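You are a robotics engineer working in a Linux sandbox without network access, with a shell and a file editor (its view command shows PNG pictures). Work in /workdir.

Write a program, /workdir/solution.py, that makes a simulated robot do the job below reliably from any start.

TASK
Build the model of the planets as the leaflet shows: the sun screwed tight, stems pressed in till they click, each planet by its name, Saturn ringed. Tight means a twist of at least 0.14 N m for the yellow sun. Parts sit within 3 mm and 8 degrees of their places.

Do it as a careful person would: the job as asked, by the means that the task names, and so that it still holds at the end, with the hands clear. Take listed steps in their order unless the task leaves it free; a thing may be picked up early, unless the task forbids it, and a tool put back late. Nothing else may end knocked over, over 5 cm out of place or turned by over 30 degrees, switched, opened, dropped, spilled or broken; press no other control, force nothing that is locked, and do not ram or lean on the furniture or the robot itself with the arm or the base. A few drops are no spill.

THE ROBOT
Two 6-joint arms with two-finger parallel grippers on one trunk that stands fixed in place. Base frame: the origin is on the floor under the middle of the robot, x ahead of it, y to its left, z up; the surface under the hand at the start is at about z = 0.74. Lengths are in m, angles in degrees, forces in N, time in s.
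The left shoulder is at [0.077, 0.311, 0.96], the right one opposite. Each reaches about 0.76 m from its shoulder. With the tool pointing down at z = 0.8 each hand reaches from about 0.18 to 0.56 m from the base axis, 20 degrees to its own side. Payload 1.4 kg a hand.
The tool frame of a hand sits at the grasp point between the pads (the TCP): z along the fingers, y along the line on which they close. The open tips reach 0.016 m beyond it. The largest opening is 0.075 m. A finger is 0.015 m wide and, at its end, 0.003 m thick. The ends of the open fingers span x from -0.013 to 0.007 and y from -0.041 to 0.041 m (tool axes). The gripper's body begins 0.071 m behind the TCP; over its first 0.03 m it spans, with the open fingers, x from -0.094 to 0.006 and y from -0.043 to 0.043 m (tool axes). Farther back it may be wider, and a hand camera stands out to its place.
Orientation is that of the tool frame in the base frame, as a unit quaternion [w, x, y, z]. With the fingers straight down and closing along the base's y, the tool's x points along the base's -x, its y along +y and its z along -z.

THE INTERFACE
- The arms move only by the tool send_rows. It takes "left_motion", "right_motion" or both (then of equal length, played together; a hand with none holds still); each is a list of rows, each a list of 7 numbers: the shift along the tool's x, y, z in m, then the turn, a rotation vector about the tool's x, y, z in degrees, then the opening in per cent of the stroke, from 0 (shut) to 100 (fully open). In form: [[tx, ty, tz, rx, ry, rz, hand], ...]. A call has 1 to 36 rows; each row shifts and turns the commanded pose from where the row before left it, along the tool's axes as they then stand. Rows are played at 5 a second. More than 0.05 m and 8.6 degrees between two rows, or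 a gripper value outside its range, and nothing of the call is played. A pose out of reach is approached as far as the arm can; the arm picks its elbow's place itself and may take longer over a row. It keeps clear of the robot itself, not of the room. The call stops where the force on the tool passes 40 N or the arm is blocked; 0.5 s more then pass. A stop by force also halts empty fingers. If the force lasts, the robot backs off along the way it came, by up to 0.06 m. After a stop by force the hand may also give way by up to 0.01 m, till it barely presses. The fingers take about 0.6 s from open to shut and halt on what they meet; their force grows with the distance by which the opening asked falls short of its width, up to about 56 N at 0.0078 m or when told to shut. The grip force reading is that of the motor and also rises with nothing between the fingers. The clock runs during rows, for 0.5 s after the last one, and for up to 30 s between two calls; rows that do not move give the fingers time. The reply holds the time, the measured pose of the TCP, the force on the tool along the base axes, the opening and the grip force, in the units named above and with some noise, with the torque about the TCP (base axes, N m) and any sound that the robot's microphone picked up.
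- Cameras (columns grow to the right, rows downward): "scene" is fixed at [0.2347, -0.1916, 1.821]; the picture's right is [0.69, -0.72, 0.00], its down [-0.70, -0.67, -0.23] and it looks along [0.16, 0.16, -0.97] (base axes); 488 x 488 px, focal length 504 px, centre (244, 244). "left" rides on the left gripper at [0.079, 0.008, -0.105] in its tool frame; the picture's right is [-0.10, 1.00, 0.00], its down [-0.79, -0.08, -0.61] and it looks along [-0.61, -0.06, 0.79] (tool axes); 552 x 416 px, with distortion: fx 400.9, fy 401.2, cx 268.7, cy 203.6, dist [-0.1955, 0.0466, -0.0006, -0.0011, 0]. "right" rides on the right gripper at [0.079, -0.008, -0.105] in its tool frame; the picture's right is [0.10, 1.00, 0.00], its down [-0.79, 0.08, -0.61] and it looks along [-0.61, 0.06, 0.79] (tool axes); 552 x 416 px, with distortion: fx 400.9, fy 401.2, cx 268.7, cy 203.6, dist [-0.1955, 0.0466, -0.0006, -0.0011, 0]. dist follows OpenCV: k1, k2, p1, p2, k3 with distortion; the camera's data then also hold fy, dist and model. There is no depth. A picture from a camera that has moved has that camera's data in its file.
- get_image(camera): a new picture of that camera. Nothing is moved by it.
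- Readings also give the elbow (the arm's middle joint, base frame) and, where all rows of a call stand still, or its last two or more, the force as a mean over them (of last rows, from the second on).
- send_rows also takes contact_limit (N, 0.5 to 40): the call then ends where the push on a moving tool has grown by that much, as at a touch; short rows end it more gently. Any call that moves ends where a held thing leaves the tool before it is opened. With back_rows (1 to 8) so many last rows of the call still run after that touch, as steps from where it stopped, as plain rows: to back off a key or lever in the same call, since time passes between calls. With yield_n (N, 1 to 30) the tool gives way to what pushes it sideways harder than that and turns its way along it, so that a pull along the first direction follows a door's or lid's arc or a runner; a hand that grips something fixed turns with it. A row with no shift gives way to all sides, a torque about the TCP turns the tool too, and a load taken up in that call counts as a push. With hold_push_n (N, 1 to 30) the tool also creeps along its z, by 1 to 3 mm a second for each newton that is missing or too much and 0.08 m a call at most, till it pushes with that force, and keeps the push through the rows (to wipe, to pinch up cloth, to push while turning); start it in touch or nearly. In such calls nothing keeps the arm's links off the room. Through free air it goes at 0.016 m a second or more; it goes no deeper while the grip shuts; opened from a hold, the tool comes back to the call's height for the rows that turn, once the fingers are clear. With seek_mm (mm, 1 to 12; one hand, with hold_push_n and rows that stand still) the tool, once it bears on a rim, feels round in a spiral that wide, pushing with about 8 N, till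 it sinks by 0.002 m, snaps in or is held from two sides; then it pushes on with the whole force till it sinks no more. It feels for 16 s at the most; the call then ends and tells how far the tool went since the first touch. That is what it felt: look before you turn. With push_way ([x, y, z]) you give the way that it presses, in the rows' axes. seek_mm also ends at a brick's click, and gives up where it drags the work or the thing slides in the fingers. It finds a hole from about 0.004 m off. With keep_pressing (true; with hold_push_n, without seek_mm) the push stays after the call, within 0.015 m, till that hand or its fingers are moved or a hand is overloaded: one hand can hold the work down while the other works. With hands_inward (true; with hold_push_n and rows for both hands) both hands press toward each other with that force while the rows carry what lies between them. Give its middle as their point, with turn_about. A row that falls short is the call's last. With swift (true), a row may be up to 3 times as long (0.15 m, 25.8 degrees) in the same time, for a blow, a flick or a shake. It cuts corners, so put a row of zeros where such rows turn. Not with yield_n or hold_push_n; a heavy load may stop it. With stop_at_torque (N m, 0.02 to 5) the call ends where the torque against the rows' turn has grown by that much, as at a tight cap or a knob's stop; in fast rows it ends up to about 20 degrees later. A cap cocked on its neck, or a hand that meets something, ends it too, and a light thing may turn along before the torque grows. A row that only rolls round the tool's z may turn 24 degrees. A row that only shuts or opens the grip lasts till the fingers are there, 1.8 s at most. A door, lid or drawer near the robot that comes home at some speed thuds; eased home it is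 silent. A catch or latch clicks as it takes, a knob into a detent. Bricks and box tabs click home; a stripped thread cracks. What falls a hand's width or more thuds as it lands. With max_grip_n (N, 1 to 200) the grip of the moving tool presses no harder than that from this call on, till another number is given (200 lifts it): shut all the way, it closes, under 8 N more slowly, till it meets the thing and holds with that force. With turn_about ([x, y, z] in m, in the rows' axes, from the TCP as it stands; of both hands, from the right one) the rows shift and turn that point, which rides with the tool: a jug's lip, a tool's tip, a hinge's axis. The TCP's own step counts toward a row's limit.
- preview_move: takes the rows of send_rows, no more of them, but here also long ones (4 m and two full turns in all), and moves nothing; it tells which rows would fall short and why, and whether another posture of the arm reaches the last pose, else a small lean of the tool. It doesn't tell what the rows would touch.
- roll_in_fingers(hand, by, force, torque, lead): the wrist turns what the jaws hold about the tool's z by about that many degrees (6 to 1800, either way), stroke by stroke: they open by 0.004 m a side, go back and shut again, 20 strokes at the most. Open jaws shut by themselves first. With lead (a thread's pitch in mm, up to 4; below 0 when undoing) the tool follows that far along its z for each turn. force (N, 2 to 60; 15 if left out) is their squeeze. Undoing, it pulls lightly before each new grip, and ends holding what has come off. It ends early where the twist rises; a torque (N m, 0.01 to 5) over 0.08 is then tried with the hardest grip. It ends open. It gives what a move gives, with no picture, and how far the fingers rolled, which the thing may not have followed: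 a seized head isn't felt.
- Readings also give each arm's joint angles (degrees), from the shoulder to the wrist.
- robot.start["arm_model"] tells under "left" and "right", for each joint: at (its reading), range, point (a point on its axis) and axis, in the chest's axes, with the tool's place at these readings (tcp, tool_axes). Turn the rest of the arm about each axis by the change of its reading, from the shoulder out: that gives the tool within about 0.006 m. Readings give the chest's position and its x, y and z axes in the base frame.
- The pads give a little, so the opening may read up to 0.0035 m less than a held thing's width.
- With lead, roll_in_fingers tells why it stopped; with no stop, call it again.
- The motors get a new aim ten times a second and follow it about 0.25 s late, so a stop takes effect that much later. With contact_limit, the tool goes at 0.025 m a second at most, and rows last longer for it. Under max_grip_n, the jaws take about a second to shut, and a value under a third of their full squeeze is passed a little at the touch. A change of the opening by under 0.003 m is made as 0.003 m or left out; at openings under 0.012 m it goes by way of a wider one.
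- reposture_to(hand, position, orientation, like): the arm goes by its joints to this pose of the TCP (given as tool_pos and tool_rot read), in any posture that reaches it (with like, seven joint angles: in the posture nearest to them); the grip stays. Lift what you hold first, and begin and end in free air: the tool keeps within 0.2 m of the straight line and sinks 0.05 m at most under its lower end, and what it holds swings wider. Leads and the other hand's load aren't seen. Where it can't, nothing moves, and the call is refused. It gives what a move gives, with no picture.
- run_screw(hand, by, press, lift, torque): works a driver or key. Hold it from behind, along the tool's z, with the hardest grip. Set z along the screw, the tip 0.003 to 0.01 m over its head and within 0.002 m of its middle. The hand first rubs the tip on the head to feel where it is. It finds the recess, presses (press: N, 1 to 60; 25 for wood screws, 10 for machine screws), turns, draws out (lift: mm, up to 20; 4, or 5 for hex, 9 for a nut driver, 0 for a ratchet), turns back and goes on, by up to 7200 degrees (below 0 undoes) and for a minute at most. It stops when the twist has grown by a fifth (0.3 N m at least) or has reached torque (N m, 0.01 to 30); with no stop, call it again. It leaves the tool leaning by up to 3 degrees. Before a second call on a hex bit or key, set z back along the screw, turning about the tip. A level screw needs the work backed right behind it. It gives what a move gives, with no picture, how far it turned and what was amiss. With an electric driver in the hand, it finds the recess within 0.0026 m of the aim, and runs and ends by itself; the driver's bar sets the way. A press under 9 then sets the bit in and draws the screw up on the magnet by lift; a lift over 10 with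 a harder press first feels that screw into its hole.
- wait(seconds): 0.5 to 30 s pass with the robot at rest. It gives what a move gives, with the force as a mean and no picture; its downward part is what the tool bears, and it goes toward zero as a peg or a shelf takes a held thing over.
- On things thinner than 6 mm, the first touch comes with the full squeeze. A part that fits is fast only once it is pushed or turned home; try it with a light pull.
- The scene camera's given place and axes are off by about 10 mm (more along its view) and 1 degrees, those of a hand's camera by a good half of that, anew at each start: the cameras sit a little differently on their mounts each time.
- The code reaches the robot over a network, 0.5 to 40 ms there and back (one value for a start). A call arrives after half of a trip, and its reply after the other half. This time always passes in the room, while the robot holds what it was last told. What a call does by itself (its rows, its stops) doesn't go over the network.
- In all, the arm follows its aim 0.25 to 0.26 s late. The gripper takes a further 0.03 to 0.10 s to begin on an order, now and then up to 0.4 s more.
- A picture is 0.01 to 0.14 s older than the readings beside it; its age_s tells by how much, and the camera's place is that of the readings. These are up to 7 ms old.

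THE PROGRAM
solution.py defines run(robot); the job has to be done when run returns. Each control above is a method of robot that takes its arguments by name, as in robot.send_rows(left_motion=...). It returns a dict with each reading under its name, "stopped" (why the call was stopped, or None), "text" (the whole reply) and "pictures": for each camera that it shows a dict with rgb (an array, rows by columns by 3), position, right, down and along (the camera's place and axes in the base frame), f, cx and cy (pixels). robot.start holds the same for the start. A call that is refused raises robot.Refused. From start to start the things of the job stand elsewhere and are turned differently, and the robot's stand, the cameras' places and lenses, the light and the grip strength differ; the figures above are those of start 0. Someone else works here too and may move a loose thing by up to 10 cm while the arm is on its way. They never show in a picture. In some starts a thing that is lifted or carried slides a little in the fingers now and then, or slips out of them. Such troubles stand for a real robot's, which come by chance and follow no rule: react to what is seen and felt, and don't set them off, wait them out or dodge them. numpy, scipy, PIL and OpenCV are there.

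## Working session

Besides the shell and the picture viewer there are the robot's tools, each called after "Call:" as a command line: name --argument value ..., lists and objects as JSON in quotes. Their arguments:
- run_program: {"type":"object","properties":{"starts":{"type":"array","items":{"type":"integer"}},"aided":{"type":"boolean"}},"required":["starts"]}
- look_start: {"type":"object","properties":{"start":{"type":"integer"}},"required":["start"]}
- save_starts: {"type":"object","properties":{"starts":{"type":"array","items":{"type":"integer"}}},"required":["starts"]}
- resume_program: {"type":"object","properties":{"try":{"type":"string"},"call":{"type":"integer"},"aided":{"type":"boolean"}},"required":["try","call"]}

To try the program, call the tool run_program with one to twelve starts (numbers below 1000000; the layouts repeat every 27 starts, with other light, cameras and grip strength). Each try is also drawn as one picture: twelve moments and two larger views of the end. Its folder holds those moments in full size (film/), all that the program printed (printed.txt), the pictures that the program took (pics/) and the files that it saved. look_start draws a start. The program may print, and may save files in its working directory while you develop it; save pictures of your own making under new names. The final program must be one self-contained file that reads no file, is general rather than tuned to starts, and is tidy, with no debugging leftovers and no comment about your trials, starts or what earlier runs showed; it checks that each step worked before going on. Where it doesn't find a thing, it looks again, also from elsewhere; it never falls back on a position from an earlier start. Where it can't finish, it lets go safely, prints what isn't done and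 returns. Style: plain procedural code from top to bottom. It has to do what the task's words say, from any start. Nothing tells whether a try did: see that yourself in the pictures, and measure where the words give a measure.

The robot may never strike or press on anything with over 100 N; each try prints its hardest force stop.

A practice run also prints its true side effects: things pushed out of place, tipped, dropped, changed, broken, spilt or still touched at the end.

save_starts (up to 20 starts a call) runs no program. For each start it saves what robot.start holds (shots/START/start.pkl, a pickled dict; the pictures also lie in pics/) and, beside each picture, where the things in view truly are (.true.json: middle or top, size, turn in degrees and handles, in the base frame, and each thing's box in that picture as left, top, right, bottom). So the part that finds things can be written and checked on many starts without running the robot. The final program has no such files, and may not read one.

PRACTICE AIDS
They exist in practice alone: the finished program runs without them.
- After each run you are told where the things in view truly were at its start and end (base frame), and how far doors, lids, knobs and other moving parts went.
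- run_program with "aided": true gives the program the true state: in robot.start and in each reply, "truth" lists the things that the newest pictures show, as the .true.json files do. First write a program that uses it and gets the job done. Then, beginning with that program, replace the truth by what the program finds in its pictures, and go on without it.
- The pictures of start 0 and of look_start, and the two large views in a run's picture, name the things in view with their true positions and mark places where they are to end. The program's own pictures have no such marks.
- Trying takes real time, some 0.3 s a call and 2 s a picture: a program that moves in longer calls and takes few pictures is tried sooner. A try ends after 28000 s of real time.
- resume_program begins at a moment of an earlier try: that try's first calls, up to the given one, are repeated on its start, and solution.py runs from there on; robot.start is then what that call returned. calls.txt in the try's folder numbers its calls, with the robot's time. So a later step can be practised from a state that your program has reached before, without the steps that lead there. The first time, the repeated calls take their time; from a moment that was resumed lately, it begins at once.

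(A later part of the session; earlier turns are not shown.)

```bash
cd /workdir/dev; cat m2_board.py
```

```text
# ------------------------------------------------------------------- pictures

def look(hand):
    """A new picture with its lens, and the camera's and the tool's true poses."""
    picture = S.robot.get_image(camera=hand)['pictures'][hand]
    rgb = cv2.GaussianBlur(picture['rgb'].astype(np.float32), (0, 0), 0.6)
    view = SimpleNamespace(
        hand=hand, rgb=rgb, root=np.sqrt(rgb + 10), read=reading(hand), gap=gap_now(hand),
        focal=np.array([picture['f'], picture.get('fy', picture['f'])]),
        centre=np.array([picture['cx'], picture['cy']]) - 0.5,
        dist=np.array(picture.get('dist', np.zeros(5)), float),
        tints=cv2.blur(np.log((rgb[..., ::2] + 10) / (rgb[..., 1:2] + 10)), (3, 3)),
        bright=rgb @ np.float32([0.3, 0.5, 0.2]),
        blue=(rgb[..., 2] - rgb[..., 0]) / (rgb[..., 2] + rgb[..., 0] + 20))
    across, down = cv2.Sobel(view.root, -1, 1, 0) / 8, cv2.Sobel(view.root, -1, 0, 1) / 8
    view.grain = cv2.GaussianBlur(np.dstack([(across * across).sum(2), (across * down).sum(2),
                                             (down * down).sum(2)]), (0, 0), 1.3)
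    return aim(view)


def aim(view):
    view.tool = true_pose(view.hand, view.read)
    view.camera = view.tool @ camera_mount(view.hand, S.errors[view.hand])
    return view


def project(view, points, camera=None):
    local = place(inverse(view.camera if camera is None else camera), points)
    x, y = np.moveaxis(np.clip(local[..., :2] / np.maximum(local[..., 2:], 1e-4), -3, 3), -1, 0)
    k1, k2, p1, p2, k3 = view.dist
    r2 = x * x + y * y
    gain = 1 + r2 * (k1 + r2 * (k2 + r2 * k3))
    return np.stack([x * gain + 2 * p1 * x * y + p2 * (r2 + 2 * x * x),
                     y * gain + 2 * p2 * x * y + p1 * (r2 + 2 * y * y)], -1) * view.focal + view.centre


def rays_of(view, pixels):
    """The directions in which these pixels look."""
    flat = cv2.undistortPoints(((pixels - view.centre) / view.focal)[:, None], np.eye(3), view.dist)[:, 0]
    return np.c_[flat, np.ones(len(flat))] @ view.camera[:3, :3].T


def tinted(view, tint):
    """Where the picture has this tint."""
    return norm((view.tints - np.float32(S.cast[view.hand] + tint[:2])) / np.float32(tint[2:])) < 1


def learn_cast(hand, views):
    """The table's tint in this hand's camera: the commonest of the warm ones."""
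    tints = np.vstack([view.tints[::4, ::4].reshape(-1, 2) for view in views])
    cast = np.median(tints[tints[:, 0] - tints[:, 1] > 0.2], 0)
    S.cast[hand] = np.median(tints[norm(tints - cast) < 0.1], 0)


def in_picture(view, pixels, border=4):
    return np.all((pixels > border) & (pixels < np.array(view.bright.shape[::-1]) - 1 - border), -1)


def sample(image, pixels):
    grid = np.float32(pixels).reshape(-1, 2)
    count = len(grid)
    grid = np.pad(grid, ((0, 256 - count % 256), (0, 0))).reshape(-1, 256, 2)
    values = cv2.remap(image, grid, None, cv2.INTER_LINEAR, borderMode=cv2.BORDER_REPLICATE)
    return values.reshape((-1,) + image.shape[2:])[:count].reshape(pixels.shape[:-1] + image.shape[2:])


def viewpoint(target, heading, tilt, distance):
    """The tool pose from which the camera sees `target` this far away, just off the fingertips."""
    ahead = np.array([0.079, 0, -0.105]) + distance * unit(np.array([-0.5, 0, 0.866]))
    return tool_pose(np.asarray(target), heading, tilt, ahead)


def outline_pixels(view, points, tangents):
    """Pixels of an anticlockwise outline, with its outward normals in the picture."""
    pixels = project(view, points)
    along = unit(project(view, points + 1e-4 * tangents) - pixels)
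    return pixels, np.stack([-along[..., 1], along[..., 0]], -1)


def profiles(image, pixels, normals, reach):
    """The image along each normal, in half pixels, averaged over three lines."""
    offsets = np.arange(-reach - 5, reach + 5.1, 0.5)
    lines = pixels[:, None] + normals[:, None] * offsets[:, None]
    sideways = (normals[:, ::-1] * [1, -1])[:, None]
    return sum(sample(image, lines + k * sideways) for k in (-1, 0, 1)) / 3, offsets


def crossing(view, pixels, normals):
    """From -1 to 1: how clearly an edge crosses each normal squarely."""
    xx, xy, yy = np.moveaxis(sample(view.grain, pixels), -1, 0)
    x, y = np.moveaxis(normals, -1, 0)
    return (2 * (xx * x * x + 2 * xy * x * y + yy * y * y) - xx - yy) / (xx + yy + 0.012)


def best_peaks(response, allowed, offsets, reach, least):
    """Offset of the best peak on each profile, and whether there is one."""
    before, after = np.roll(response, 1, 1), np.roll(response, -1, 1)
    peak = allowed & (response >= before) & (response > after) & (response > least)
    peak &= np.abs(offsets) <= reach
    worth = peak * np.sqrt(np.abs(response)) * np.exp(-0.5 * (offsets / reach) ** 2)
    at = np.arange(len(response)), worth.argmax(1)
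    bend = np.minimum(before[at] + after[at] - 2 * response[at], -1e-6)
    return offsets[at[1]] + 0.25 * np.clip((before[at] - after[at]) / bend, -2, 2), peak[at]


def fit_outline(view, outline, detect, spread, reaches, blur=0.0):
    """Draw a model's outline onto the edges in the picture. Returns the model's
    unknowns, their covariance and, for each outline point, whether it lies on an edge."""
    x = np.zeros(len(spread))
    for reach in reaches:
        pixels, normals = outline_pixels(view, *outline(x))
        offsets, found = detect(x, pixels, normals, reach)
        found &= in_picture(view, pixels)
        edges = pixels + normals * offsets[:, None]

        def misses(x):
            return ((project(view, outline(x)[0]) - edges) * normals).sum(1)[found] / (0.7 + 0.7 * blur)
        x, miss, covariance = solve(misses, x, spread, reach / 3.5, 2)
    agrees = found.copy()
    agrees[found] = np.abs(miss) < 1.3
    return x, covariance, agrees


def match_patterns(view, camera, images, patterns, middle, reach, yaws, cell):
    """Score, place and yaw of the best match of these flat patterns within `reach` of `middle`."""
    size, margin = len(patterns[0]), round(reach / cell)
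    steps = (np.arange(size + 2 * margin) - size // 2 - margin) * cell
    x, y = np.meshgrid(steps, steps)
    pixels = project(view, middle + np.stack([x, y, 0 * x], -1), camera)
    maps = [sample(np.float32(image), pixels) * in_picture(view, pixels, 0) for image in images]
    matches = []
    for yaw in yaws:
        turn = cv2.getRotationMatrix2D((size // 2, size // 2), -float(yaw), 1)
        scores = sum(cv2.matchTemplate(image, cv2.warpAffine(pattern, turn, (size, size)), cv2.TM_CCORR)
                     for image, pattern in zip(maps, patterns))
        _, score, _, at = cv2.minMaxLoc(scores)
        matches.append((score, *(middle[:2] + (np.array(at) - margin) * cell), yaw))
    return max(matches)


# ------------------------------------------------------------------ the board

ORBIT, RIM, FAR_EDGE, NEAR_EDGE = range(4)


def hole(name):
    return np.r_[HOLES[name], 0.0]


def board_lines(eye):
    """Points, tangents and kinds of the board's orbits, free rims and edges."""
    parts = []
    for name in HOLES:
        radius = norm(hole(name) - POST)
        y = np.linspace(-0.063, 0.063, 36)
        y = y[(np.abs(y - 0.0255) > 0.006) & (y > -0.053) & (np.abs(y - hole(name)[1]) > 0.008)]
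        angles = np.degrees(np.arcsin(y / radius))
        parts.append((POST + radius * level(angles), level(angles + 90), ORBIT))
        if name + ' stem' not in S.placed:
            angles = np.arange(15, 360, 30)
            parts.append((hole(name) + HOLE_RIM * level(angles), level(angles + 90), RIM))
    for side in range(4):
        out, along = level(90 * side), level(90 * side + 90)
        distance, half = BOARD_HALF[side % 2], BOARD_HALF[1 - side % 2]
        steps = np.arange(0.008 - half, half - 0.004, 0.008)[:, None]
        parts.append((distance * out + steps * along, along + 0 * steps,
                      NEAR_EDGE if eye @ out > distance else FAR_EDGE))
    return (np.vstack([part[0] for part in parts]), np.vstack([part[1] for part in parts]),
            np.concatenate([np.full(len(part[0]), part[2]) for part in parts]))


def track_board(view, guess, spread, reaches=(8, 6, 4, 3, 2)):
    """The board's pose as this view shows it, from a near guess; None if it doesn't fit."""
    points, tangents, kinds = board_lines(place(inverse(guess), view.camera[:3, 3]))
    kind = kinds[:, None]

    def moved(x):
        return shifted(turned(guess, x[:3], view.tool[:3, 3]), x[3:])

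    def outline(x):
        frame = moved(x)
        return place(frame, points), tangents @ frame[:3, :3].T

    def detect(x, pixels, normals, reach):
        bright, offsets = profiles(view.bright, pixels, normals, reach)
        blue = profiles(view.blue, pixels, normals, reach)[0]
        slope = ndimage.gaussian_filter1d(bright, 1.6, axis=1, order=1)
        ridge = -4 * ndimage.gaussian_filter1d(bright, 2.0, axis=1, order=2)
        inner, outer = np.roll(blue, 8, 1), np.roll(blue, -8, 1)
        allowed = np.select(
            [kind == ORBIT, kind == RIM, kind == FAR_EDGE],
            [(inner > 0.12) & (outer > 0.12), (outer > 0.12) & (np.roll(blue, 3, 1) < 0),
             (inner > 0.12) & (outer < -0.06)], (inner > 0.12) & (np.roll(blue, -3, 1) > 0.12))
        response = np.select([kind == ORBIT, kind == FAR_EDGE], [ridge, slope], -slope)
        return best_peaks(response, allowed, offsets, reach, 1.2)

    x, _, agrees = fit_outline(view, outline, detect, spread, reaches)
    pixels, normals = outline_pixels(view, *outline(x))
    open_blue = np.minimum(*[sample(view.blue, pixels + k * normals) for k in (-4, 4)]) > 0.12
    orbits = (kinds == ORBIT) & open_blue & in_picture(view, pixels)
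    if orbits.sum() < (25 if reaches[0] > 8 else 12) or agrees[orbits].mean() < 0.75 or agrees[kinds != ORBIT].sum() < 15:
        return None
    return moved(x)


def board_pattern(cell):
    """The board from above: where it is blue, and where it is printed on."""
    steps = np.arange(-round(0.2 / cell), round(0.2 / cell) + 1) * cell
    x, y = np.meshgrid(steps, steps)
    beyond = np.maximum(np.abs(x) - BOARD_HALF[0], np.abs(y) - BOARD_HALF[1])
    ink = np.zeros(x.shape)
    for hx, hy in HOLES.values():
        orbit = np.abs(np.hypot(x - POST[0], y) - np.hypot(hx - POST[0], hy)) < cell / 2
        label = (np.abs(x - hx) < 0.019) & (np.abs(y - hy + 0.02) < 0.004)
        ink = np.max([ink, 0.5 * orbit * (x > POST[0]), 0.7 * label,
                      np.hypot(x - hx, y - hy) < HOLE_RIM], 0)
    ink = ndimage.gaussian_filter(ink, 0.002 / cell) - ndimage.gaussian_filter(ink, 0.009 / cell)
    return np.float32(np.where(beyond < 0, 1, -1.0 * (beyond < 0.02))), np.float32(ink * (beyond < 0))


def match_board(view, camera, middle, reach, yaws, cell):
    """The flat pose near `middle` at which the board's pattern best matches the picture."""
    cover = cv2.morphologyEx(np.uint8(view.blue > 0.12), cv2.MORPH_CLOSE, np.ones((13, 13))) > 0
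    red = view.rgb[..., 0]
    ink = np.clip((red - cv2.medianBlur(np.uint8(red), 21)) / 60, 0, 1) * cover
    images = 1.0 * cover - (view.blue < -0.1) * ~cover, 25 * cv2.blur(ink, (3, 3))
    return match_patterns(view, camera, images, board_pattern(cell), np.r_[middle[:2], BOARD_TOP],
                          reach, yaws, cell)[1:]


def search_board(view, calibrated=True):
    """The board's pose, wherever it lies in this view; None if it isn't seen."""
    spread = np.repeat([0.01, 0.005] if calibrated else [0.05, 0.02], 3)
    leans = [0 * UP] + list(np.outer([0.012 if calibrated else 0.06], level(np.arange(0, 360, 60))).reshape(-1, 3))
    eye, ray = view.camera[:3, 3], view.camera[:3, 2]
    middle = eye + ray * min((BOARD_TOP - eye[2]) / min(ray[2], -0.1), 0.35)
    for lean in leans:
        camera = turned(view.camera, lean, view.tool[:3, 3])
        x, y, yaw = match_board(view, camera, middle, 0.24, np.arange(0, 360, 4), 0.004)
        for flip in (0, 180):
            near = match_board(view, camera, np.array([x, y]), 0.04, yaw + flip + np.arange(-6, 6.1, 1.5), 0.002)
            board = track_board(view, view.camera @ inverse(camera) @ flat_pose(*near), spread,
                                (12, 10, 8, 6, 4, 3, 2))
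            if board is not None:
                return board
    return None


def flattened(board):
    return flat_pose(*board[:2, 3], bearing(board[:3, 0]))


def pin(part, spot):
    """Note that this part stands on the board at this spot of the board's frame."""
    part.state, part.spot, part.seen_from = 'placed', spot, None
    part.frame, part.doubt = axis_pose(place(S.board, spot), UP), spread_of(0.004, 0.0005)
    return part


def set_board(board):
    """Note the board's pose, and with it that of all that is built on it."""
    S.board = board
    for part in S.parts:
        if part.state == 'placed':
            pin(part, part.spot)


def see_board(view):
    """Bring the board's pose up to date from this view; False if it doesn't show it."""
    board = track_board(view, flattened(S.board), np.array([0.006, 0.006, 0.01, 0.003, 0.003, 0.002]))
    if board is None:
        board = search_board(view)
    if board is not None:
        set_board(board)
    return board is not None


def views_of(hand, target, shots):
    """Views of a place from those headings, tilts and distances that are in reach."""
    lowest = max([0.865] + [part.frame[2, 3] + part.shape.top + 0.04 for part in S.parts if part.state != 'held'])
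    lowest += 0.06 * (S.held[hand] is not None)
    for roll, tilt, distance in shots:
        heading = radial(hand, target) + roll
        for closer, steeper in product(np.arange(0, 0.2, 0.02), (0, 10, 20, 28)):
            tool = viewpoint(target - closer * level(heading - roll), heading, tilt - steeper, distance)
            tool = shifted(tool, max(lowest - tool[2, 3], 0) * UP)
            if reachable(hand, tool, 4) and place(tool, [0.089, 0, -0.119])[0] > 0.17:
                travel(hand, tool, min(tool[2, 3], max(lowest, TRAVEL_HEIGHT)))
                yield look(hand)
                break


def find_board(hand):
    """Look over the board again, from farther off and from several places if need be."""
    here = S.board[:3, 3]
    for target in [here] + [here + 0.12 * level(angle) for angle in (0, 90, 270, 180)]:
        for view in views_of(hand, target, [(0, 0, 0.3), (40, 5, 0.32)]):
            if see_board(view):
                return view
    raise Failed('the board was not found')


# ---------------------------------------------------------------- calibration

def fingertip(view, side):
    return np.array([0.005, side * (view.gap / 2 + 0.0012), 0.016])


def fingertip_pixels(views):
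    """Where the open fingertips are in the picture, from those views that have bare wood behind them."""
    tips = []
    for side in (-1, 1):
        tip, root = project(views[0], place(views[0].tool, fingertip(views[0], side) - [[0, 0, 0], [0, 0, 0.01]]))
        down = unit(root - tip)
        across = np.array([down[1], -down[0]])
        u, v = np.meshgrid(np.arange(-50, 50, 0.25), np.arange(-50, 60, 0.25))
        pixels = tip + u[..., None] * across + v[..., None] * down
        best = sorted(views, key=lambda view: sample(np.uint8(tinted(view, TINTS['wood'])), pixels).sum())[-3:]
        patch = np.uint8(np.median([sample(view.rgb[..., 0], pixels) for view in best], 0))
        dark = patch < cv2.threshold(patch, 0, 1, cv2.THRESH_OTSU)[0]
        labels = ndimage.label(ndimage.binary_opening(dark, np.ones((9, 9))))[0]
        finger = labels == np.bincount(labels[-1], minlength=2)[1:].argmax() + 1
        top = finger.any(1).argmax()
        if not 0 < top < 400 or not 16 < finger[top + 16].sum() < 70:
            raise Failed('the fingertips were not seen')
        tips.append(tip + u[0, finger[top + 16]].mean() * across + v[top, 0] * down)
    return np.array(tips)


def fit_errors():
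    """The arms' errors and the board's places that best explain all sightings of it."""
    count = len(ERROR_SPREAD)
    guesses = {epoch: flattened(view.camera @ seen) for view, seen, epoch in S.sightings}

    def board_at(x, epoch):
        offset = x[2 * count + 3 * list(guesses).index(epoch):][:3]
        return guesses[epoch] @ pose(rot(offset[2] * UP), np.r_[offset[:2], 0])

    def misses(x):
        errors = dict(zip(HANDS, x[:2 * count].reshape(2, count)))
        result = []
        for view, seen, epoch in S.sightings:
            camera = true_pose(view.hand, view.read, errors[view.hand]) @ camera_mount(view.hand, errors[view.hand])
            miss = inverse(camera) @ board_at(x, epoch) @ inverse(seen)
            result += [rotvec(miss) / 0.003, (place(miss, 0.16 * UP) - 0.16 * UP) / 0.0008]
        for hand, (view, pixels) in S.fingertips.items():
            tips = np.array([fingertip(view, side) for side in (-1, 1)])
            result.append((project(view, tips, camera_mount(hand, errors[hand])) - pixels).ravel() / 0.5)
        return np.concatenate(result)

    spread = np.r_[ERROR_SPREAD, ERROR_SPREAD, np.full(3 * len(guesses), 0.2)]
    x = np.r_[S.errors['left'], S.errors['right'], np.zeros(3 * len(guesses))]
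    x = solve(misses, x, spread, steps=1)[0]
    x = solve(misses, x, spread, 3, 2)[0]
    S.errors = dict(zip(HANDS, x[:2 * count].reshape(2, count)))
    S.board = board_at(x, S.sightings[-1][2])
    for view in S.views:
        aim(view)


def sight_board(view):
    """Add this view of the board to the calibration, if it shows the board."""
    S.views.append(view)
    known = sum(old.hand == view.hand for old, _, _ in S.sightings)
    board = None
    if known:
        board = track_board(view, S.board, np.repeat([0.02, 0.008], 3), (12, 10, 8, 6, 4, 3, 2))
    if board is None:
        board = search_board(view, known > 3)
    if board is None:
        return False
    if known and (norm((board - S.board)[:2, 3]) > 0.02 or norm(rotvec(inverse(board) @ S.board)) > 0.08):
        S.epoch += 1
    S.sightings.append((view, inverse(view.camera) @ board, S.epoch))
    if known < 4:
        fit_errors()
    return True


def calibrate(hand):
    """Find the board with this hand's camera and learn the arm's errors from views of it."""
    side = SIDE[hand]
    views = [look(hand)]
    places = [S.board[:3, 3]] + [np.array([x, y, BOARD_TOP]) for x in (0.46, 0.32) for y in (0.0, 0.16, -0.16)]
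    if not any(sight_board(view) for target in places
               for view in views_of(hand, target, [(0, 0, 0.33), (30 * side, 5, 0.3)])):
        raise Failed('the board was not found')
    S.epoch += 1
    shots = [(-45, 20, 0.3), (-90, 0, 0.26), (-40, -8, 0.24), (0, 28, 0.27),
             (40, 15, 0.32), (85, 0, 0.25), (20, 0, 0.23)]
    for attempt in range(3):
        for view in views_of(hand, S.board[:3, 3] - 0.04 * attempt * level(0), shots):
            sight_board(view)
        pixels = fingertip_pixels(views + [view for view in S.views if view.hand == hand])
        if pixels is not None and sum(view.hand == hand for view, _, _ in S.sightings) > 5:
            S.fingertips[hand] = views[0], pixels
            fit_errors()
            learn_cast(hand, [view for view in S.views if view.hand == hand])
            return
    raise Failed(f'the {hand} hand could not be calibrated')
```

```bash
cd /workdir/dev; cat m3_parts.py m4_table.py
```

```text
# ------------------------------------------------------------------- the hand

def loft(levels, spacing):
    """Points on a solid with these rectangular sections (z, x from, x to, y from, y to)."""
    levels, points = np.array(levels), []
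    for z in np.arange(levels[0, 0], levels[-1, 0] - 1e-6, -spacing):
        x0, x1, y0, y1 = [np.interp(-z, -levels[:, 0], column) for column in levels.T[1:]]
        x, y = np.meshgrid(np.linspace(x0, x1, 2 + int((x1 - x0) / spacing)),
                           np.linspace(y0, y1, 2 + int((y1 - y0) / spacing)))
        skin = (x == x0) | (x == x1) | (y == y0) | (y == y1) | (z == levels[0, 0])
        points.append(np.c_[x[skin], y[skin], np.full(skin.sum(), z)])
    return np.vstack(points)


FINGER = loft([(0.016, -0.010, 0.005, 0, 0.003), (0.0, -0.027, 0.006, 0, 0.007),
               (-0.06, -0.094, 0.006, 0, 0.027), (-0.072, -0.094, 0.006, 0, 0.03)], 0.004)
BODY = loft([(-0.064, -0.094, 0.006, -0.06, 0.06), (-0.101, -0.094, 0.006, -0.06, 0.06),
             (-0.19, -0.08, 0.0, -0.035, 0.035)], 0.008)
CAMERA = loft([(-0.099, 0.081, 0.097, -0.03, 0.03), (-0.109, 0.069, 0.107, -0.03, 0.03),
               (-0.129, 0.0, 0.107, -0.03, 0.03), (-0.139, 0.0, 0.097, -0.03, 0.03)], 0.005)


def fingers(gap):
    return [(FINGER + [0, gap / 2, 0]) * [1, side, 1] for side in (-1, 1)]


def unhidden(view, depth=1.0, others=()):
    """Where in the picture neither the hand nor these parts hide what lies this far from the camera."""
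    mask = np.ones(view.bright.shape, np.uint8)
    solids = [place(view.tool, solid) for solid in fingers(view.gap) + [BODY[BODY[:, 2] > -0.102]]]
    for points in solids + [place(part.frame, part.shape.skin) for part in others]:
        local = place(inverse(view.camera), points)
        near = (local[:, 2] > 0.01) & (norm(local) < depth) & (norm(local[:, :2]) < 1.4 * local[:, 2])
        if near.any():
            hull = cv2.convexHull(np.int32(project(view, points[near]).round()))
            cv2.fillConvexPoly(mask, hull, 0)
            cv2.polylines(mask, [hull], True, 0, 7)
    return mask


# ------------------------------------------------------------------ the parts

def inside(shape, points):
    radius, z = norm(points[..., :2]), points[..., 2]
    result = (norm(points) < shape.ball) & (z > shape.bottom)
    for low, high, outer in shape.tubes:
        result |= (z > low) & (z < high) & (radius < outer) & (radius >= shape.bore)
    return result


def shape_of(tubes=(), ball=0.0, bottom=None, bore=0.0):
    """A body of revolution: tubes (z from, z to, radius), and a ball with a flat bottom."""
    shape = SimpleNamespace(
        ball=ball, tubes=tubes, bore=bore,
        bottom=min(tube[0] for tube in tubes) if bottom is None else bottom,
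        top=max([ball] + [tube[1] for tube in tubes]),
        radius=max([ball] + [tube[2] for tube in tubes]))
    rings = [(ball * np.cos(angle), max(ball * np.sin(angle), shape.bottom))
             for angle in np.arange(-1.5, 1.58, 0.002 / ball)] if ball else []
    for low, high, outer in tubes:
        rings += [(outer, z) for z in np.arange(low, high, 0.002)]
        rings += [(radius, high) for radius in np.arange(outer, bore, -0.002)]
    shape.skin = np.vstack([radius * level(np.linspace(0, 360, 4 + int(abs(radius) * 3200))) + z * UP
                            for radius, z in rings])
    return shape


def stem_shape(body):
    return shape_of([(-0.010, 0, 0.003), (0, body, 0.006), (body, body + 0.008, 0.0025)])


SHAPES = {name: shape_of([(-0.002, 0, 0.021)] if name == 'Saturn' else [], radius, -depth)
          for name, (radius, depth, _) in BALLS.items()}
SHAPES.update({kind: stem_shape(body) for kind, body in STEM_BODY.items()})
SHAPES.update({
    'ring': shape_of([(-0.002, 0.002, 0.029)], bore=0.0185),
    'post': shape_of([(0, 0.002, 0.014), (0.008, POST_SHOULDER, 0.007), (POST_SHOULDER, 0.041, 0.0025)]),
    'hole': shape_of([(0, 0, HOLE_RIM)], bore=0.00315),
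    'rack hole': shape_of([(0, 0, 0.0035)]),
})


def spread_of(turn, shift):
    """The covariance of a pose with these spreads of its turn and its shift."""
    return np.diag(np.r_[np.broadcast_to(turn, 3), np.broadcast_to(shift, 3)] ** 2)


def new_part(kind, frame, turn=0.01, shift=0.003, state='loose'):
    """A thing with its pose and the doubt about it. It is loose, racked, held or placed."""
    return SimpleNamespace(kind=kind, shape=SHAPES[kind], frame=frame, doubt=spread_of(turn, shift),
                           state=state, seen_from=None)


def changed(part, **changes):
    return SimpleNamespace(**dict(vars(part), **changes))


def tint_of(kind):
    return BALLS[kind][2] if kind in BALLS else TINTS[kind]


def middle_of(part):
    return place(part.frame, STEM_BODY.get(part.kind, 0) / 2 * UP)


def gleams(part):
    """Whether this is a silver stem on its side. It mirrors the table then, and shows
    only the band that mirrors the room above."""
    return part.kind == 'short' and part.state == 'loose' and 45 < lean_of(part.frame) < 135


def silver(view):
    """From 0 to 1: where the picture has the tint of that band, which lies between the wood's and the tray's."""
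    cool = (view.tints - S.cast[view.hand]) @ np.float32([-1, 1])
    tray = np.median(np.r_[cool[tinted(view, TINTS['tray']) & (unhidden(view) > 0)], np.full(2000, 0.49)])
    likeness = np.clip(np.minimum(cool / 0.3, (tray - cool) / 0.09), 0, 1)
    return cv2.morphologyEx(np.float32(likeness), cv2.MORPH_OPEN, np.ones((3, 3)))


def outward_signs(view, points, outward, normals):
    return np.sign(((project(view, points + 0.001 * outward) - project(view, points)) * normals).sum(-1))


def contours(shape, eye, count, sky=None):
    """Points, tangents and outward directions of a shape's contours and rims, as seen from
    each `eye` in its own frame, hidden ones included; or those of the band that mirrors `sky`."""
    facing = np.degrees(np.arctan2(eye[..., 1], eye[..., 0]))[..., None]
    around, lines = (np.arange(count) + 0.5) * 360 / count, []
    if shape.ball:
        toward, across = unit(eye)[..., None, :], level(facing + 90)
        sine = shape.ball / norm(eye)[..., None, None]
        cos, sin = level(around)[:, :1], level(around)[:, 1:2]
        upward = np.cross(toward, across)
        outward = toward * sine + np.sqrt(1 - sine ** 2) * (across * cos + upward * sin)
        lines.append((shape.ball * outward, upward * cos - across * sin, outward))
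    for low, high, outer in shape.tubes:
        steps = np.arange(low + 0.0015, high - 0.001, 0.05 / count)[:, None]
        if sky is None:
            middle, half = facing, np.degrees(np.arccos(np.minimum(outer / norm(eye[..., :2]), 1)))[..., None]
            angles = facing + around[::2 if outer < 0.0031 else 1]
        else:
            middle, half = facing + wrap(bearing(sky) - facing) / 2, 48
            angles = middle + np.linspace(-36, 36, count // 4)
        for z in sorted({low, high}):
            outward = level(angles) if sky is None else np.sign(2 * z - low - high) * UP + 0 * level(angles)
            edge = 0.7 * outer if outer < 0.0031 and z in (shape.bottom, shape.top) else outer
            lines.append((edge * level(angles) + z * UP, level(angles + 90), outward))
            if shape.bore:
                lines.append((shape.bore * level(angles) + z * UP, level(angles + 90), -outward))
        for side in (-1, 1):
            outward = level(middle + side * half) + 0 * steps
            lines.append((outer * outward + steps * UP, UP + 0 * outward,
                          outward if sky is None else level(middle + side * (half + 70)) + 0 * steps))
    return [np.concatenate(column, -2) for column in zip(*lines)]


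def seen_contours(view, part):
    """Those of a part's contours that nothing hides, and their share of all that face the camera."""
    shape, eye = part.shape, place(inverse(part.frame), view.camera[:3, 3])
    sky = part.frame[2, :3] if gleams(part) else None
    points, tangents, outward = contours(shape, eye, 48 if shape.radius > 0.007 else 24, sky)
    steps = np.arange(0.0005, 0.06, 0.0005)[:, None]
    starts, rays = (points + 0.0002 * outward)[:, None], unit(eye - points)[:, None] * steps
    sunk = part.kind in STEM_BODY and part.state in ('racked', 'placed')
    shown = ~inside(shape, starts + rays).any(1) & (points[:, 2] >= (0 if sunk else shape.bottom) - 1e-6)
    if part.kind in ('ring', 'Saturn'):
        shown &= ~inside(shape, starts - rays).any(1)
    pixels = project(view, place(part.frame, points))
    others = [other for other in S.parts if norm(middle_of(other) - middle_of(part)) > 0.005]
    clear = in_picture(view, pixels) & (sample(unhidden(view, norm(eye) - 0.004, others), pixels) > 0)
    return [line[shown & clear] for line in (points, tangents, outward)], clear[shown].mean()


def fit_part(view, part, reaches):
    """The part as this view shows it, with the share of its contours that is in sight
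    and the share of those that lie on edges."""
    (points, tangents, outward), in_sight = seen_contours(view, part)
    fit = changed(part, in_sight=in_sight, quality=0.0)
    if len(points) < 12:
        return fit
    root = np.linalg.cholesky(part.doubt + 1e-12 * np.eye(6))
    image = silver(view) if gleams(part) else view.root

    def moved(x):
        change = root @ x[:6]
        turn = change[:3] if part.shape.tubes else 0 * UP  # A ball's outline doesn't tell its lean.
        return pose(rot(turn) @ part.frame[:3, :3], part.frame[:3, 3] + change[3:])

    def outline(x):
        frame = moved(x)
        return place(frame, points + 0.0002 * x[6] * outward), tangents @ frame[:3, :3].T

    def detect(x, pixels, normals, reach):
        values, offsets = profiles(image, pixels, normals, reach)
        step = ndimage.gaussian_filter1d(values, 1.6, axis=1, order=1)
        if gleams(part):
            signs = outward_signs(view, place(part.frame, points), outward @ part.frame[:3, :3].T, normals)
            return best_peaks(-step * signs[:, None], True, offsets, reach, 0.035)
        square = crossing(view, pixels[:, None] + normals[:, None] * offsets[:, None], normals[:, None])
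        return best_peaks(norm(step), square > 0.15, offsets, reach, 0.07)

    blur = 0.0005 * view.focal[0] / norm(part.frame[:3, 3] - view.camera[:3, 3]) if gleams(part) else 0
    x, covariance, agrees = fit_outline(view, outline, detect, np.ones(7), [reach + blur for reach in reaches], blur)
    fit.frame, fit.doubt = moved(x), root @ covariance[:6, :6] @ root.T
    fit.quality = agrees.mean() * (norm(x[:6]) < 5)
    if gleams(part):
        sides = np.where(tangents[:, 2] > 0, np.sign(np.cross(points, part.frame[2, :3])[:, 2]), 2 * outward[:, 2])
        fit.quality = (fit.quality * min(agrees[sides == side].mean() for side in set(sides))) ** 0.5
    return fit


def tint_share(view, ball):
    """How much of the ball's side that faces the camera has its tint."""
    eye = place(inverse(ball.frame), view.camera[:3, 3])
    pixels = project(view, place(ball.frame, ball.shape.skin[unit(ball.shape.skin) @ unit(eye) > 0.6]))
    clear = in_picture(view, pixels) & (sample(unhidden(view, norm(eye) - 0.004), pixels) > 0)
    return sample(np.float32(tinted(view, tint_of(ball.kind))), pixels)[clear].sum() / max(clear.sum(), 1)


def refit(view, part, doubt):
    """The part as this view shows it, within this doubt about its pose; None if it isn't shown there."""
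    guess = changed(part, doubt=doubt)
    pixels = np.sqrt(np.trace(doubt[3:, 3:]) / 3) * view.focal[0] / norm(part.frame[:3, 3] - view.camera[:3, 3])
    fits = [fit_part(view, guess, [reach for reach in (24, 16, 11, 7, 5) if reach < widest] + [4, 3, 2])
            for widest in (2 * pixels, 4 * pixels + 6)]
    fit = max(fits, key=lambda fit: fit.quality)
    fit = max(fit, fit_part(view, changed(guess, frame=fit.frame), (3, 2)), key=lambda fit: fit.quality)
    part.quality, part.in_sight = fit.quality, fit.in_sight
    least = 0.6 if not part.shape.tubes else 0.5 if part.state == 'loose' else 0.4
    if fit.quality < least or fit.in_sight < 0.25:
        return None
    if part.kind in BALLS and tint_share(view, fit) < (0.15 if part.kind == 'Earth' else 0.4):
        return None
    return fit


def track(view, part):
    """Bring a part's pose up to date from this view; False if the view doesn't show it there."""
    doubts = [part.doubt]
    if part.seen_from is not None and part.state != 'held':
        way = inverse(part.seen_from) @ view.camera
        drift = 0.0003 + 0.01 * norm(way[:3, 3]) + 0.002 * norm(rotvec(way))
        doubts = [part.doubt + spread_of(2 * drift, drift), part.doubt + spread_of(0.02, drift + 0.002)]
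    fit = next(filter(None, (refit(view, part, doubt) for doubt in doubts)), None)
    if fit is not None:
        part.frame, part.doubt, part.seen_from = fit.frame, fit.doubt, view.camera
    return fit is not None


def edge_scores(view, part, middles):
    """For the part at each of these places, how well its contours follow edges in the picture."""
    axes, origins = part.frame[:3, :3], middles + part.frame[:3, 3] - middle_of(part)
    points, tangents, outward = contours(part.shape, (view.camera[:3, 3] - origins) @ axes,
                                         20 if part.shape.radius > 0.007 else 8, axes[2] if gleams(part) else None)
    points = origins[:, None] + points @ axes.T
    pixels, normals = outline_pixels(view, points, tangents @ axes.T)
    if gleams(part):
        image, step = silver(view), 3 * normals * outward_signs(view, points, outward @ axes.T, normals)[..., None]
        scores = sample(image, pixels - step) - sample(image, pixels + step)
    else:
        scores = crossing(view, pixels, normals)
    return (scores * in_picture(view, pixels) * sample(unhidden(view), pixels)).mean(1)


def spot(view, kind):
    """A loose part of this kind that the view shows and that isn't one of the known parts, or None."""
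    shape, eye, lying = SHAPES[kind], view.camera[:3, 3], kind in STEM_BODY
    free = unhidden(view, 1.0, S.parts)
    likely = cv2.blur(np.float32(tinted(view, tint_of(kind))), (7, 7)) > 0.5
    if kind in ('ring', 'Earth'):
        likely = cv2.dilate(np.uint8(likely), np.ones((round(2500 * shape.radius),) * 2)) > 0
    if kind == 'short':
        likely = cv2.blur(silver(view), (7, 7)) > 0.6
    pixels = 3.0 * np.argwhere((likely & (free > 0))[::3, ::3])[:, ::-1]
    if not len(pixels):
        return None
    rays, rest = rays_of(view, pixels), shape.radius if lying else -shape.bottom
    floor = np.full(len(rays), TRAY_FLOOR)
    for _ in range(2):
        middles = eye + rays * ((floor + rest - eye[2]) / np.minimum(rays[:, 2], -0.05))[:, None]
        floor = floor_at(middles)
    middles = middles[(middles[:, 0] > 0.15) & (middles[:, 0] < 0.7) & (norm(middles - eye) < 0.42)]
    guesses = []
    for axis in level(np.arange(0, 180, 12)) if lying else [UP]:
        if len(middles):
            scores = edge_scores(view, new_part(kind, axis_pose(0 * UP, axis)), middles)
            guesses += [(scores[index], middles[index], axis) for index in np.argsort(-scores)[:60]]
    fits, tried = [], []
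    for score, middle, axis in sorted(guesses, key=lambda guess: -guess[0]):
        if score > 0.15 and len(tried) < 4 and all(norm(middle - other) > 0.008 for other in tried):
            tried.append(middle)
            for way in (axis, -axis) if lying else (axis,):
                part = new_part(kind, axis_pose(middle - STEM_BODY.get(kind, 0) / 2 * way, way),
                                0.1 if lying else 0.01, (0.004, 0.004, 0.003))
                if track(view, part) and part.in_sight > 0.7 and part.quality > (0.55 if lying or shape.tubes else 0.75):
                    fits.append(part)
    return max(fits, key=lambda part: part.quality, default=None)


# ------------------------------------------------------------------ the table

CELL = 0.002
GRID = np.stack(np.meshgrid(np.arange(0.1, 0.8, CELL), np.arange(-0.66, 0.7, CELL), 0, indexing='ij'), -1)[:, :, 0]
SLAB_FRONT, SLAB_TOP, CLUTTER_TOP = 0.17, 0.855, 0.79


def cells_of(points):
    index = np.round((points[..., :2] - GRID[0, 0, :2]) / CELL).astype(int)
    return tuple(np.moveaxis(np.clip(index, 0, np.array(GRID.shape[:2]) - 1), -1, 0))


def disc(radius):
    size = 2 * round(radius / CELL) + 1
    return cv2.getStructuringElement(cv2.MORPH_ELLIPSE, (size, size))


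def beyond(frame, half, points=GRID):
    """How far these points lie outside a flat rectangle."""
    return (np.abs(place(inverse(frame), points)[..., :2]) - half).max(-1)


def chart(view):
    """Enter in the table's map where this view shows bare wood, and where a tray or the board."""
    wood = tinted(view, TINTS['wood'])
    flat = wood | tinted(view, TINTS['tray']) | (view.blue > 0.2) & (view.rgb[..., 1] < 0.75 * view.rgb[..., 2])
    for known, image, height in ((S.bare, wood, TABLE), (S.low, flat, TRAY_RIM)):
        points = GRID + height * UP
        near = norm(points - view.camera[:3, 3]) < 0.5
        pixels = project(view, points[near])
        known[near] |= in_picture(view, pixels) & (sample(np.uint8(image) * unhidden(view, 1.0, S.parts), pixels) > 0)


def floor_at(points):
    """The height on which a part would rest at these places."""
    height = np.where(cv2.blur(np.float32(S.bare), (35, 35))[cells_of(points)] > 0.4, TABLE, TRAY_FLOOR)
    if S.tray is not None:
        out = beyond(S.tray, TRAY_HALF, points)
        height = np.select([out < 0, out < 0.03], [TRAY_FLOOR, TABLE], height)
    return np.where(beyond(S.board, BOARD_HALF, points) < 0, BOARD_TOP, height)


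def ground():
    """The heights of the table and of what stands on it, but for the board and the parts."""
    S.bare |= beyond(flattened(S.board), BOARD_HALF) < 0.01
    for part in S.parts:
        if part.state == 'loose' and floor_at(middle_of(part)) == TABLE:
            spots = np.zeros(S.bare.shape, np.uint8)
            spots[cells_of(place(part.frame, part.shape.skin))] = 1
            S.bare |= cv2.dilate(spots, disc(0.012)) > 0
    covered = cv2.morphologyEx(np.uint8(~S.bare), cv2.MORPH_OPEN, disc(0.006))
    heights = np.float32(np.where(covered, TRAY_RIM, TABLE))
    heights[cv2.erode(covered, disc(0.01)) > 0] = TRAY_FLOOR
    heights[cv2.morphologyEx(np.uint8(~S.low & ~S.bare), cv2.MORPH_OPEN, disc(0.04)) > 0] = CLUTTER_TOP
    if S.tray is not None:
        out, (x, y, _) = beyond(S.tray, TRAY_HALF), np.moveaxis(place(inverse(S.tray), GRID), -1, 0)
        heights[out < 0.015] = TABLE
        heights[out < 0] = TRAY_RIM
        heights[out < -0.005] = TRAY_FLOOR
        for row in RACKS.values():
            heights[(np.abs(y - row) < 0.01) & (x > RACK_HOLES[0] - 0.014) & (x < RACK_HOLES[-1] + 0.014)] = RACK_TOP
        cross = np.sort(np.abs([x - RING_SEAT[0], y - RING_SEAT[1]]), 0)
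        heights[(cross[0] < 0.004) & (cross[1] < 0.035)] = 0.753
    heights[GRID[..., 0] < SLAB_FRONT] = SLAB_TOP
    return heights


def relief(without=()):
    """The heights of everything that stands on the table, but for these parts."""
    heights = ground()
    heights[beyond(flattened(S.board), BOARD_HALF) < 0] = BOARD_TOP
    for part in S.parts:
        if part.state != 'held' and not any(part is other for other in without):
            points = place(part.frame, part.shape.skin)
            np.maximum.at(heights, cells_of(points), points[:, 2])
    return heights


def rack_hole(kind, index):
    return axis_pose(place(S.tray, [RACK_HOLES[index], RACKS[kind], 0]), UP)


def tray_pattern(cell):
    """The tray of the stems from above: grey, but for the ring and the sun, with wood round it."""
    steps = np.arange(-round(0.18 / cell), round(0.18 / cell) + 1) * cell
    points = np.stack(np.meshgrid(steps, steps), -1)
    out = (np.abs(points) - TRAY_HALF).max(-1)
    pattern = np.where(out < 0, 1, -1.0 * (out < 0.014))
    pattern[np.minimum(norm(points - RING_SEAT), norm(points - SUN_SEAT)) < 0.029] = -1
    return np.float32(pattern),


def match_tray(view, middle, reach, yaws, cell):
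    image = (1.0 * tinted(view, TINTS['tray']) - tinted(view, TINTS['wood'])) * unhidden(view)
    return match_patterns(view, view.camera, [image], tray_pattern(cell), np.r_[middle[:2], TRAY_FLOOR],
                          reach, yaws, cell)


def still_needed(kind):
    """How many parts of this kind are neither built in nor known."""
    return (4 if kind in STEM_BODY else 1) - sum(part.kind == kind for part in S.parts)


def racked_stem(views, kind, seat, shift, leans):
    """The stem that these views show on this seat, with one of these leans, and how well they show it."""
    options = []
    for lean in leans:
        stems = [new_part(kind, axis_pose(seat, unit(UP + lean)), 0.01 + norm(lean) / 3, (shift, shift, 0.0015), 'racked')
                 for _ in views]
        worths = [track(view, stem) * stem.quality * stem.in_sight for view, stem in zip(views, stems)]
        options.append((stems[np.argmax(worths)], sum(worths) * (max(worths) > 0.5)))
    return max(options, key=lambda option: option[1])


def read_rack(views, kind, shift):
    """Note the stems that the views show in this kind's rack. Returns the places of its holes, as far as seen."""
    places = {}
    for index in range(len(RACK_HOLES)):
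        seat = rack_hole(kind, index)
        holes = [new_part('rack hole', seat, 0.01, (shift, shift, 0.0015)) for _ in views]
        holes = [hole for view, hole in zip(views, holes) if hole_is_empty(view, hole)]
        stem, worth = racked_stem(views, kind, seat[:3, 3], shift, [0 * UP])
        if not holes and not worth:
            stem, worth = racked_stem(views, kind, seat[:3, 3], 0.002, 0.3 * level(np.arange(0, 360, 45)))
        if worth > len(holes) and still_needed(kind) > 0:
            S.parts.append(stem)
            places[index] = stem.frame[:3, 3]
        elif holes:
            places[index] = holes[0].frame[:3, 3]
    return places


def hole_is_empty(view, hole):
    """Whether the view shows this hole of a rack as a round dark spot, whose pose it then has."""
    points = hole.frame[:3, 3] + 0.001 * np.moveaxis(np.mgrid[-8:9, -8:9, :1], 0, -1)[:, :, 0]
    patch = cv2.blur(sample(view.bright, project(view, points)), (5, 5))
    dark = changed(hole, frame=axis_pose(points.reshape(-1, 3)[patch.argmin()], UP))
    if patch.min() > 0.6 * np.median(patch) or not track(view, dark) or dark.quality < 0.8:
        return False
    vars(hole).update(vars(dark))
    return True


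def survey_views(hand, places):
    """Views of these places on the table, as far as they are in reach."""
    for x, y, roll in places:
        target = np.array([x, y, TRAY_FLOOR])
        yield from views_of(hand, target, [(roll, 0 if x < 0.55 else 10, 0.29)])


def find_tray(views):
    """Find the tray of the stems in these views, then look at it closely for the stems in its racks."""
    matches = [match_tray(view, np.array([0.5, 0.3]), 0.24, np.arange(0, 360, 6), 0.006) for view in views]
    for _, x, y, yaw in sorted(matches, reverse=True)[:3]:
        close = list(survey_views('left', [(x - 0.025, y, roll) for roll in (-35, 0, 35)]))
        _, x, y, yaw = max(match_tray(view, np.array([x, y]), 0.04, yaw + np.arange(-8, 8.1), 0.002)
                           for view in close)
        S.tray = flat_pose(x, y, yaw, RACK_TOP)
        places = read_rack(close, 'long', 0.004)
        if len(places) > 2:
            found = np.array(list(places.values()))
            yaw = bearing(found[-1] - found[0])
            seats = np.array([[RACK_HOLES[index], RACKS['long'], 0] for index in places])
            S.tray = flat_pose(*(found - seats @ rot(np.radians(yaw) * UP).T).mean(0)[:2], yaw, RACK_TOP)
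            read_rack(close, 'short', 0.002)
            return close
        S.parts = [part for part in S.parts if part.state != 'racked']
    raise Failed('the tray of the stems was not found')


def survey(hand):
    """Views of this hand's half of the table."""
    places = [(0.28, 0.1), (0.28, 0.27), (0.3, 0.44), (0.45, 0.46), (0.45, 0.31), (0.44, 0.15),
              (0.58, 0.14), (0.6, 0.29), (0.58, 0.44)]
    return survey_views(hand, [(x, SIDE[hand] * y, 0) for x, y in places])


def adopt(views, kind):
    """Add to the known parts the loose one of this kind that these views show best."""
    part = max(filter(None, (spot(view, kind) for view in views)), key=lambda part: part.quality, default=None)
    if part is not None:
        part.doubt = part.doubt + spread_of(0, 0.002)
        S.parts.append(part)
    return part


def forget(part):
    S.parts = [other for other in S.parts if other is not part]
    S.last_seen[part.kind] = middle_of(part)


def search(kind):
    """Look for a loose part round the place where it was, or where its like are, then all over the table."""
    planets = [middle_of(part) for part in S.parts if part.kind in HOLES and part.state == 'loose']
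    near = S.last_seen.get(kind, np.mean(planets, 0) if planets and kind in HOLES else S.tray[:3, 3])
    hands = sorted(HANDS, key=lambda hand: norm((near - shoulder(hand))[:2]))
    around = [(*near[:2], roll) for roll in (0, 40, -40)]
    around += [(*(near + 0.11 * level(angle))[:2], 0) for angle in (180, 90, 0, 270)]
    for hand, views in ((hands[0], survey_views(hands[0], around)), (hands[0], survey(hands[0])),
                        (hands[1], survey(hands[1]))):
        use(hand)
        S.opening[hand] = STROKE
        for view in views:
            part = adopt([view], kind)
            chart(view)
            if part is not None:
                return part
    raise Failed(f'the {kind} part was not found')
```

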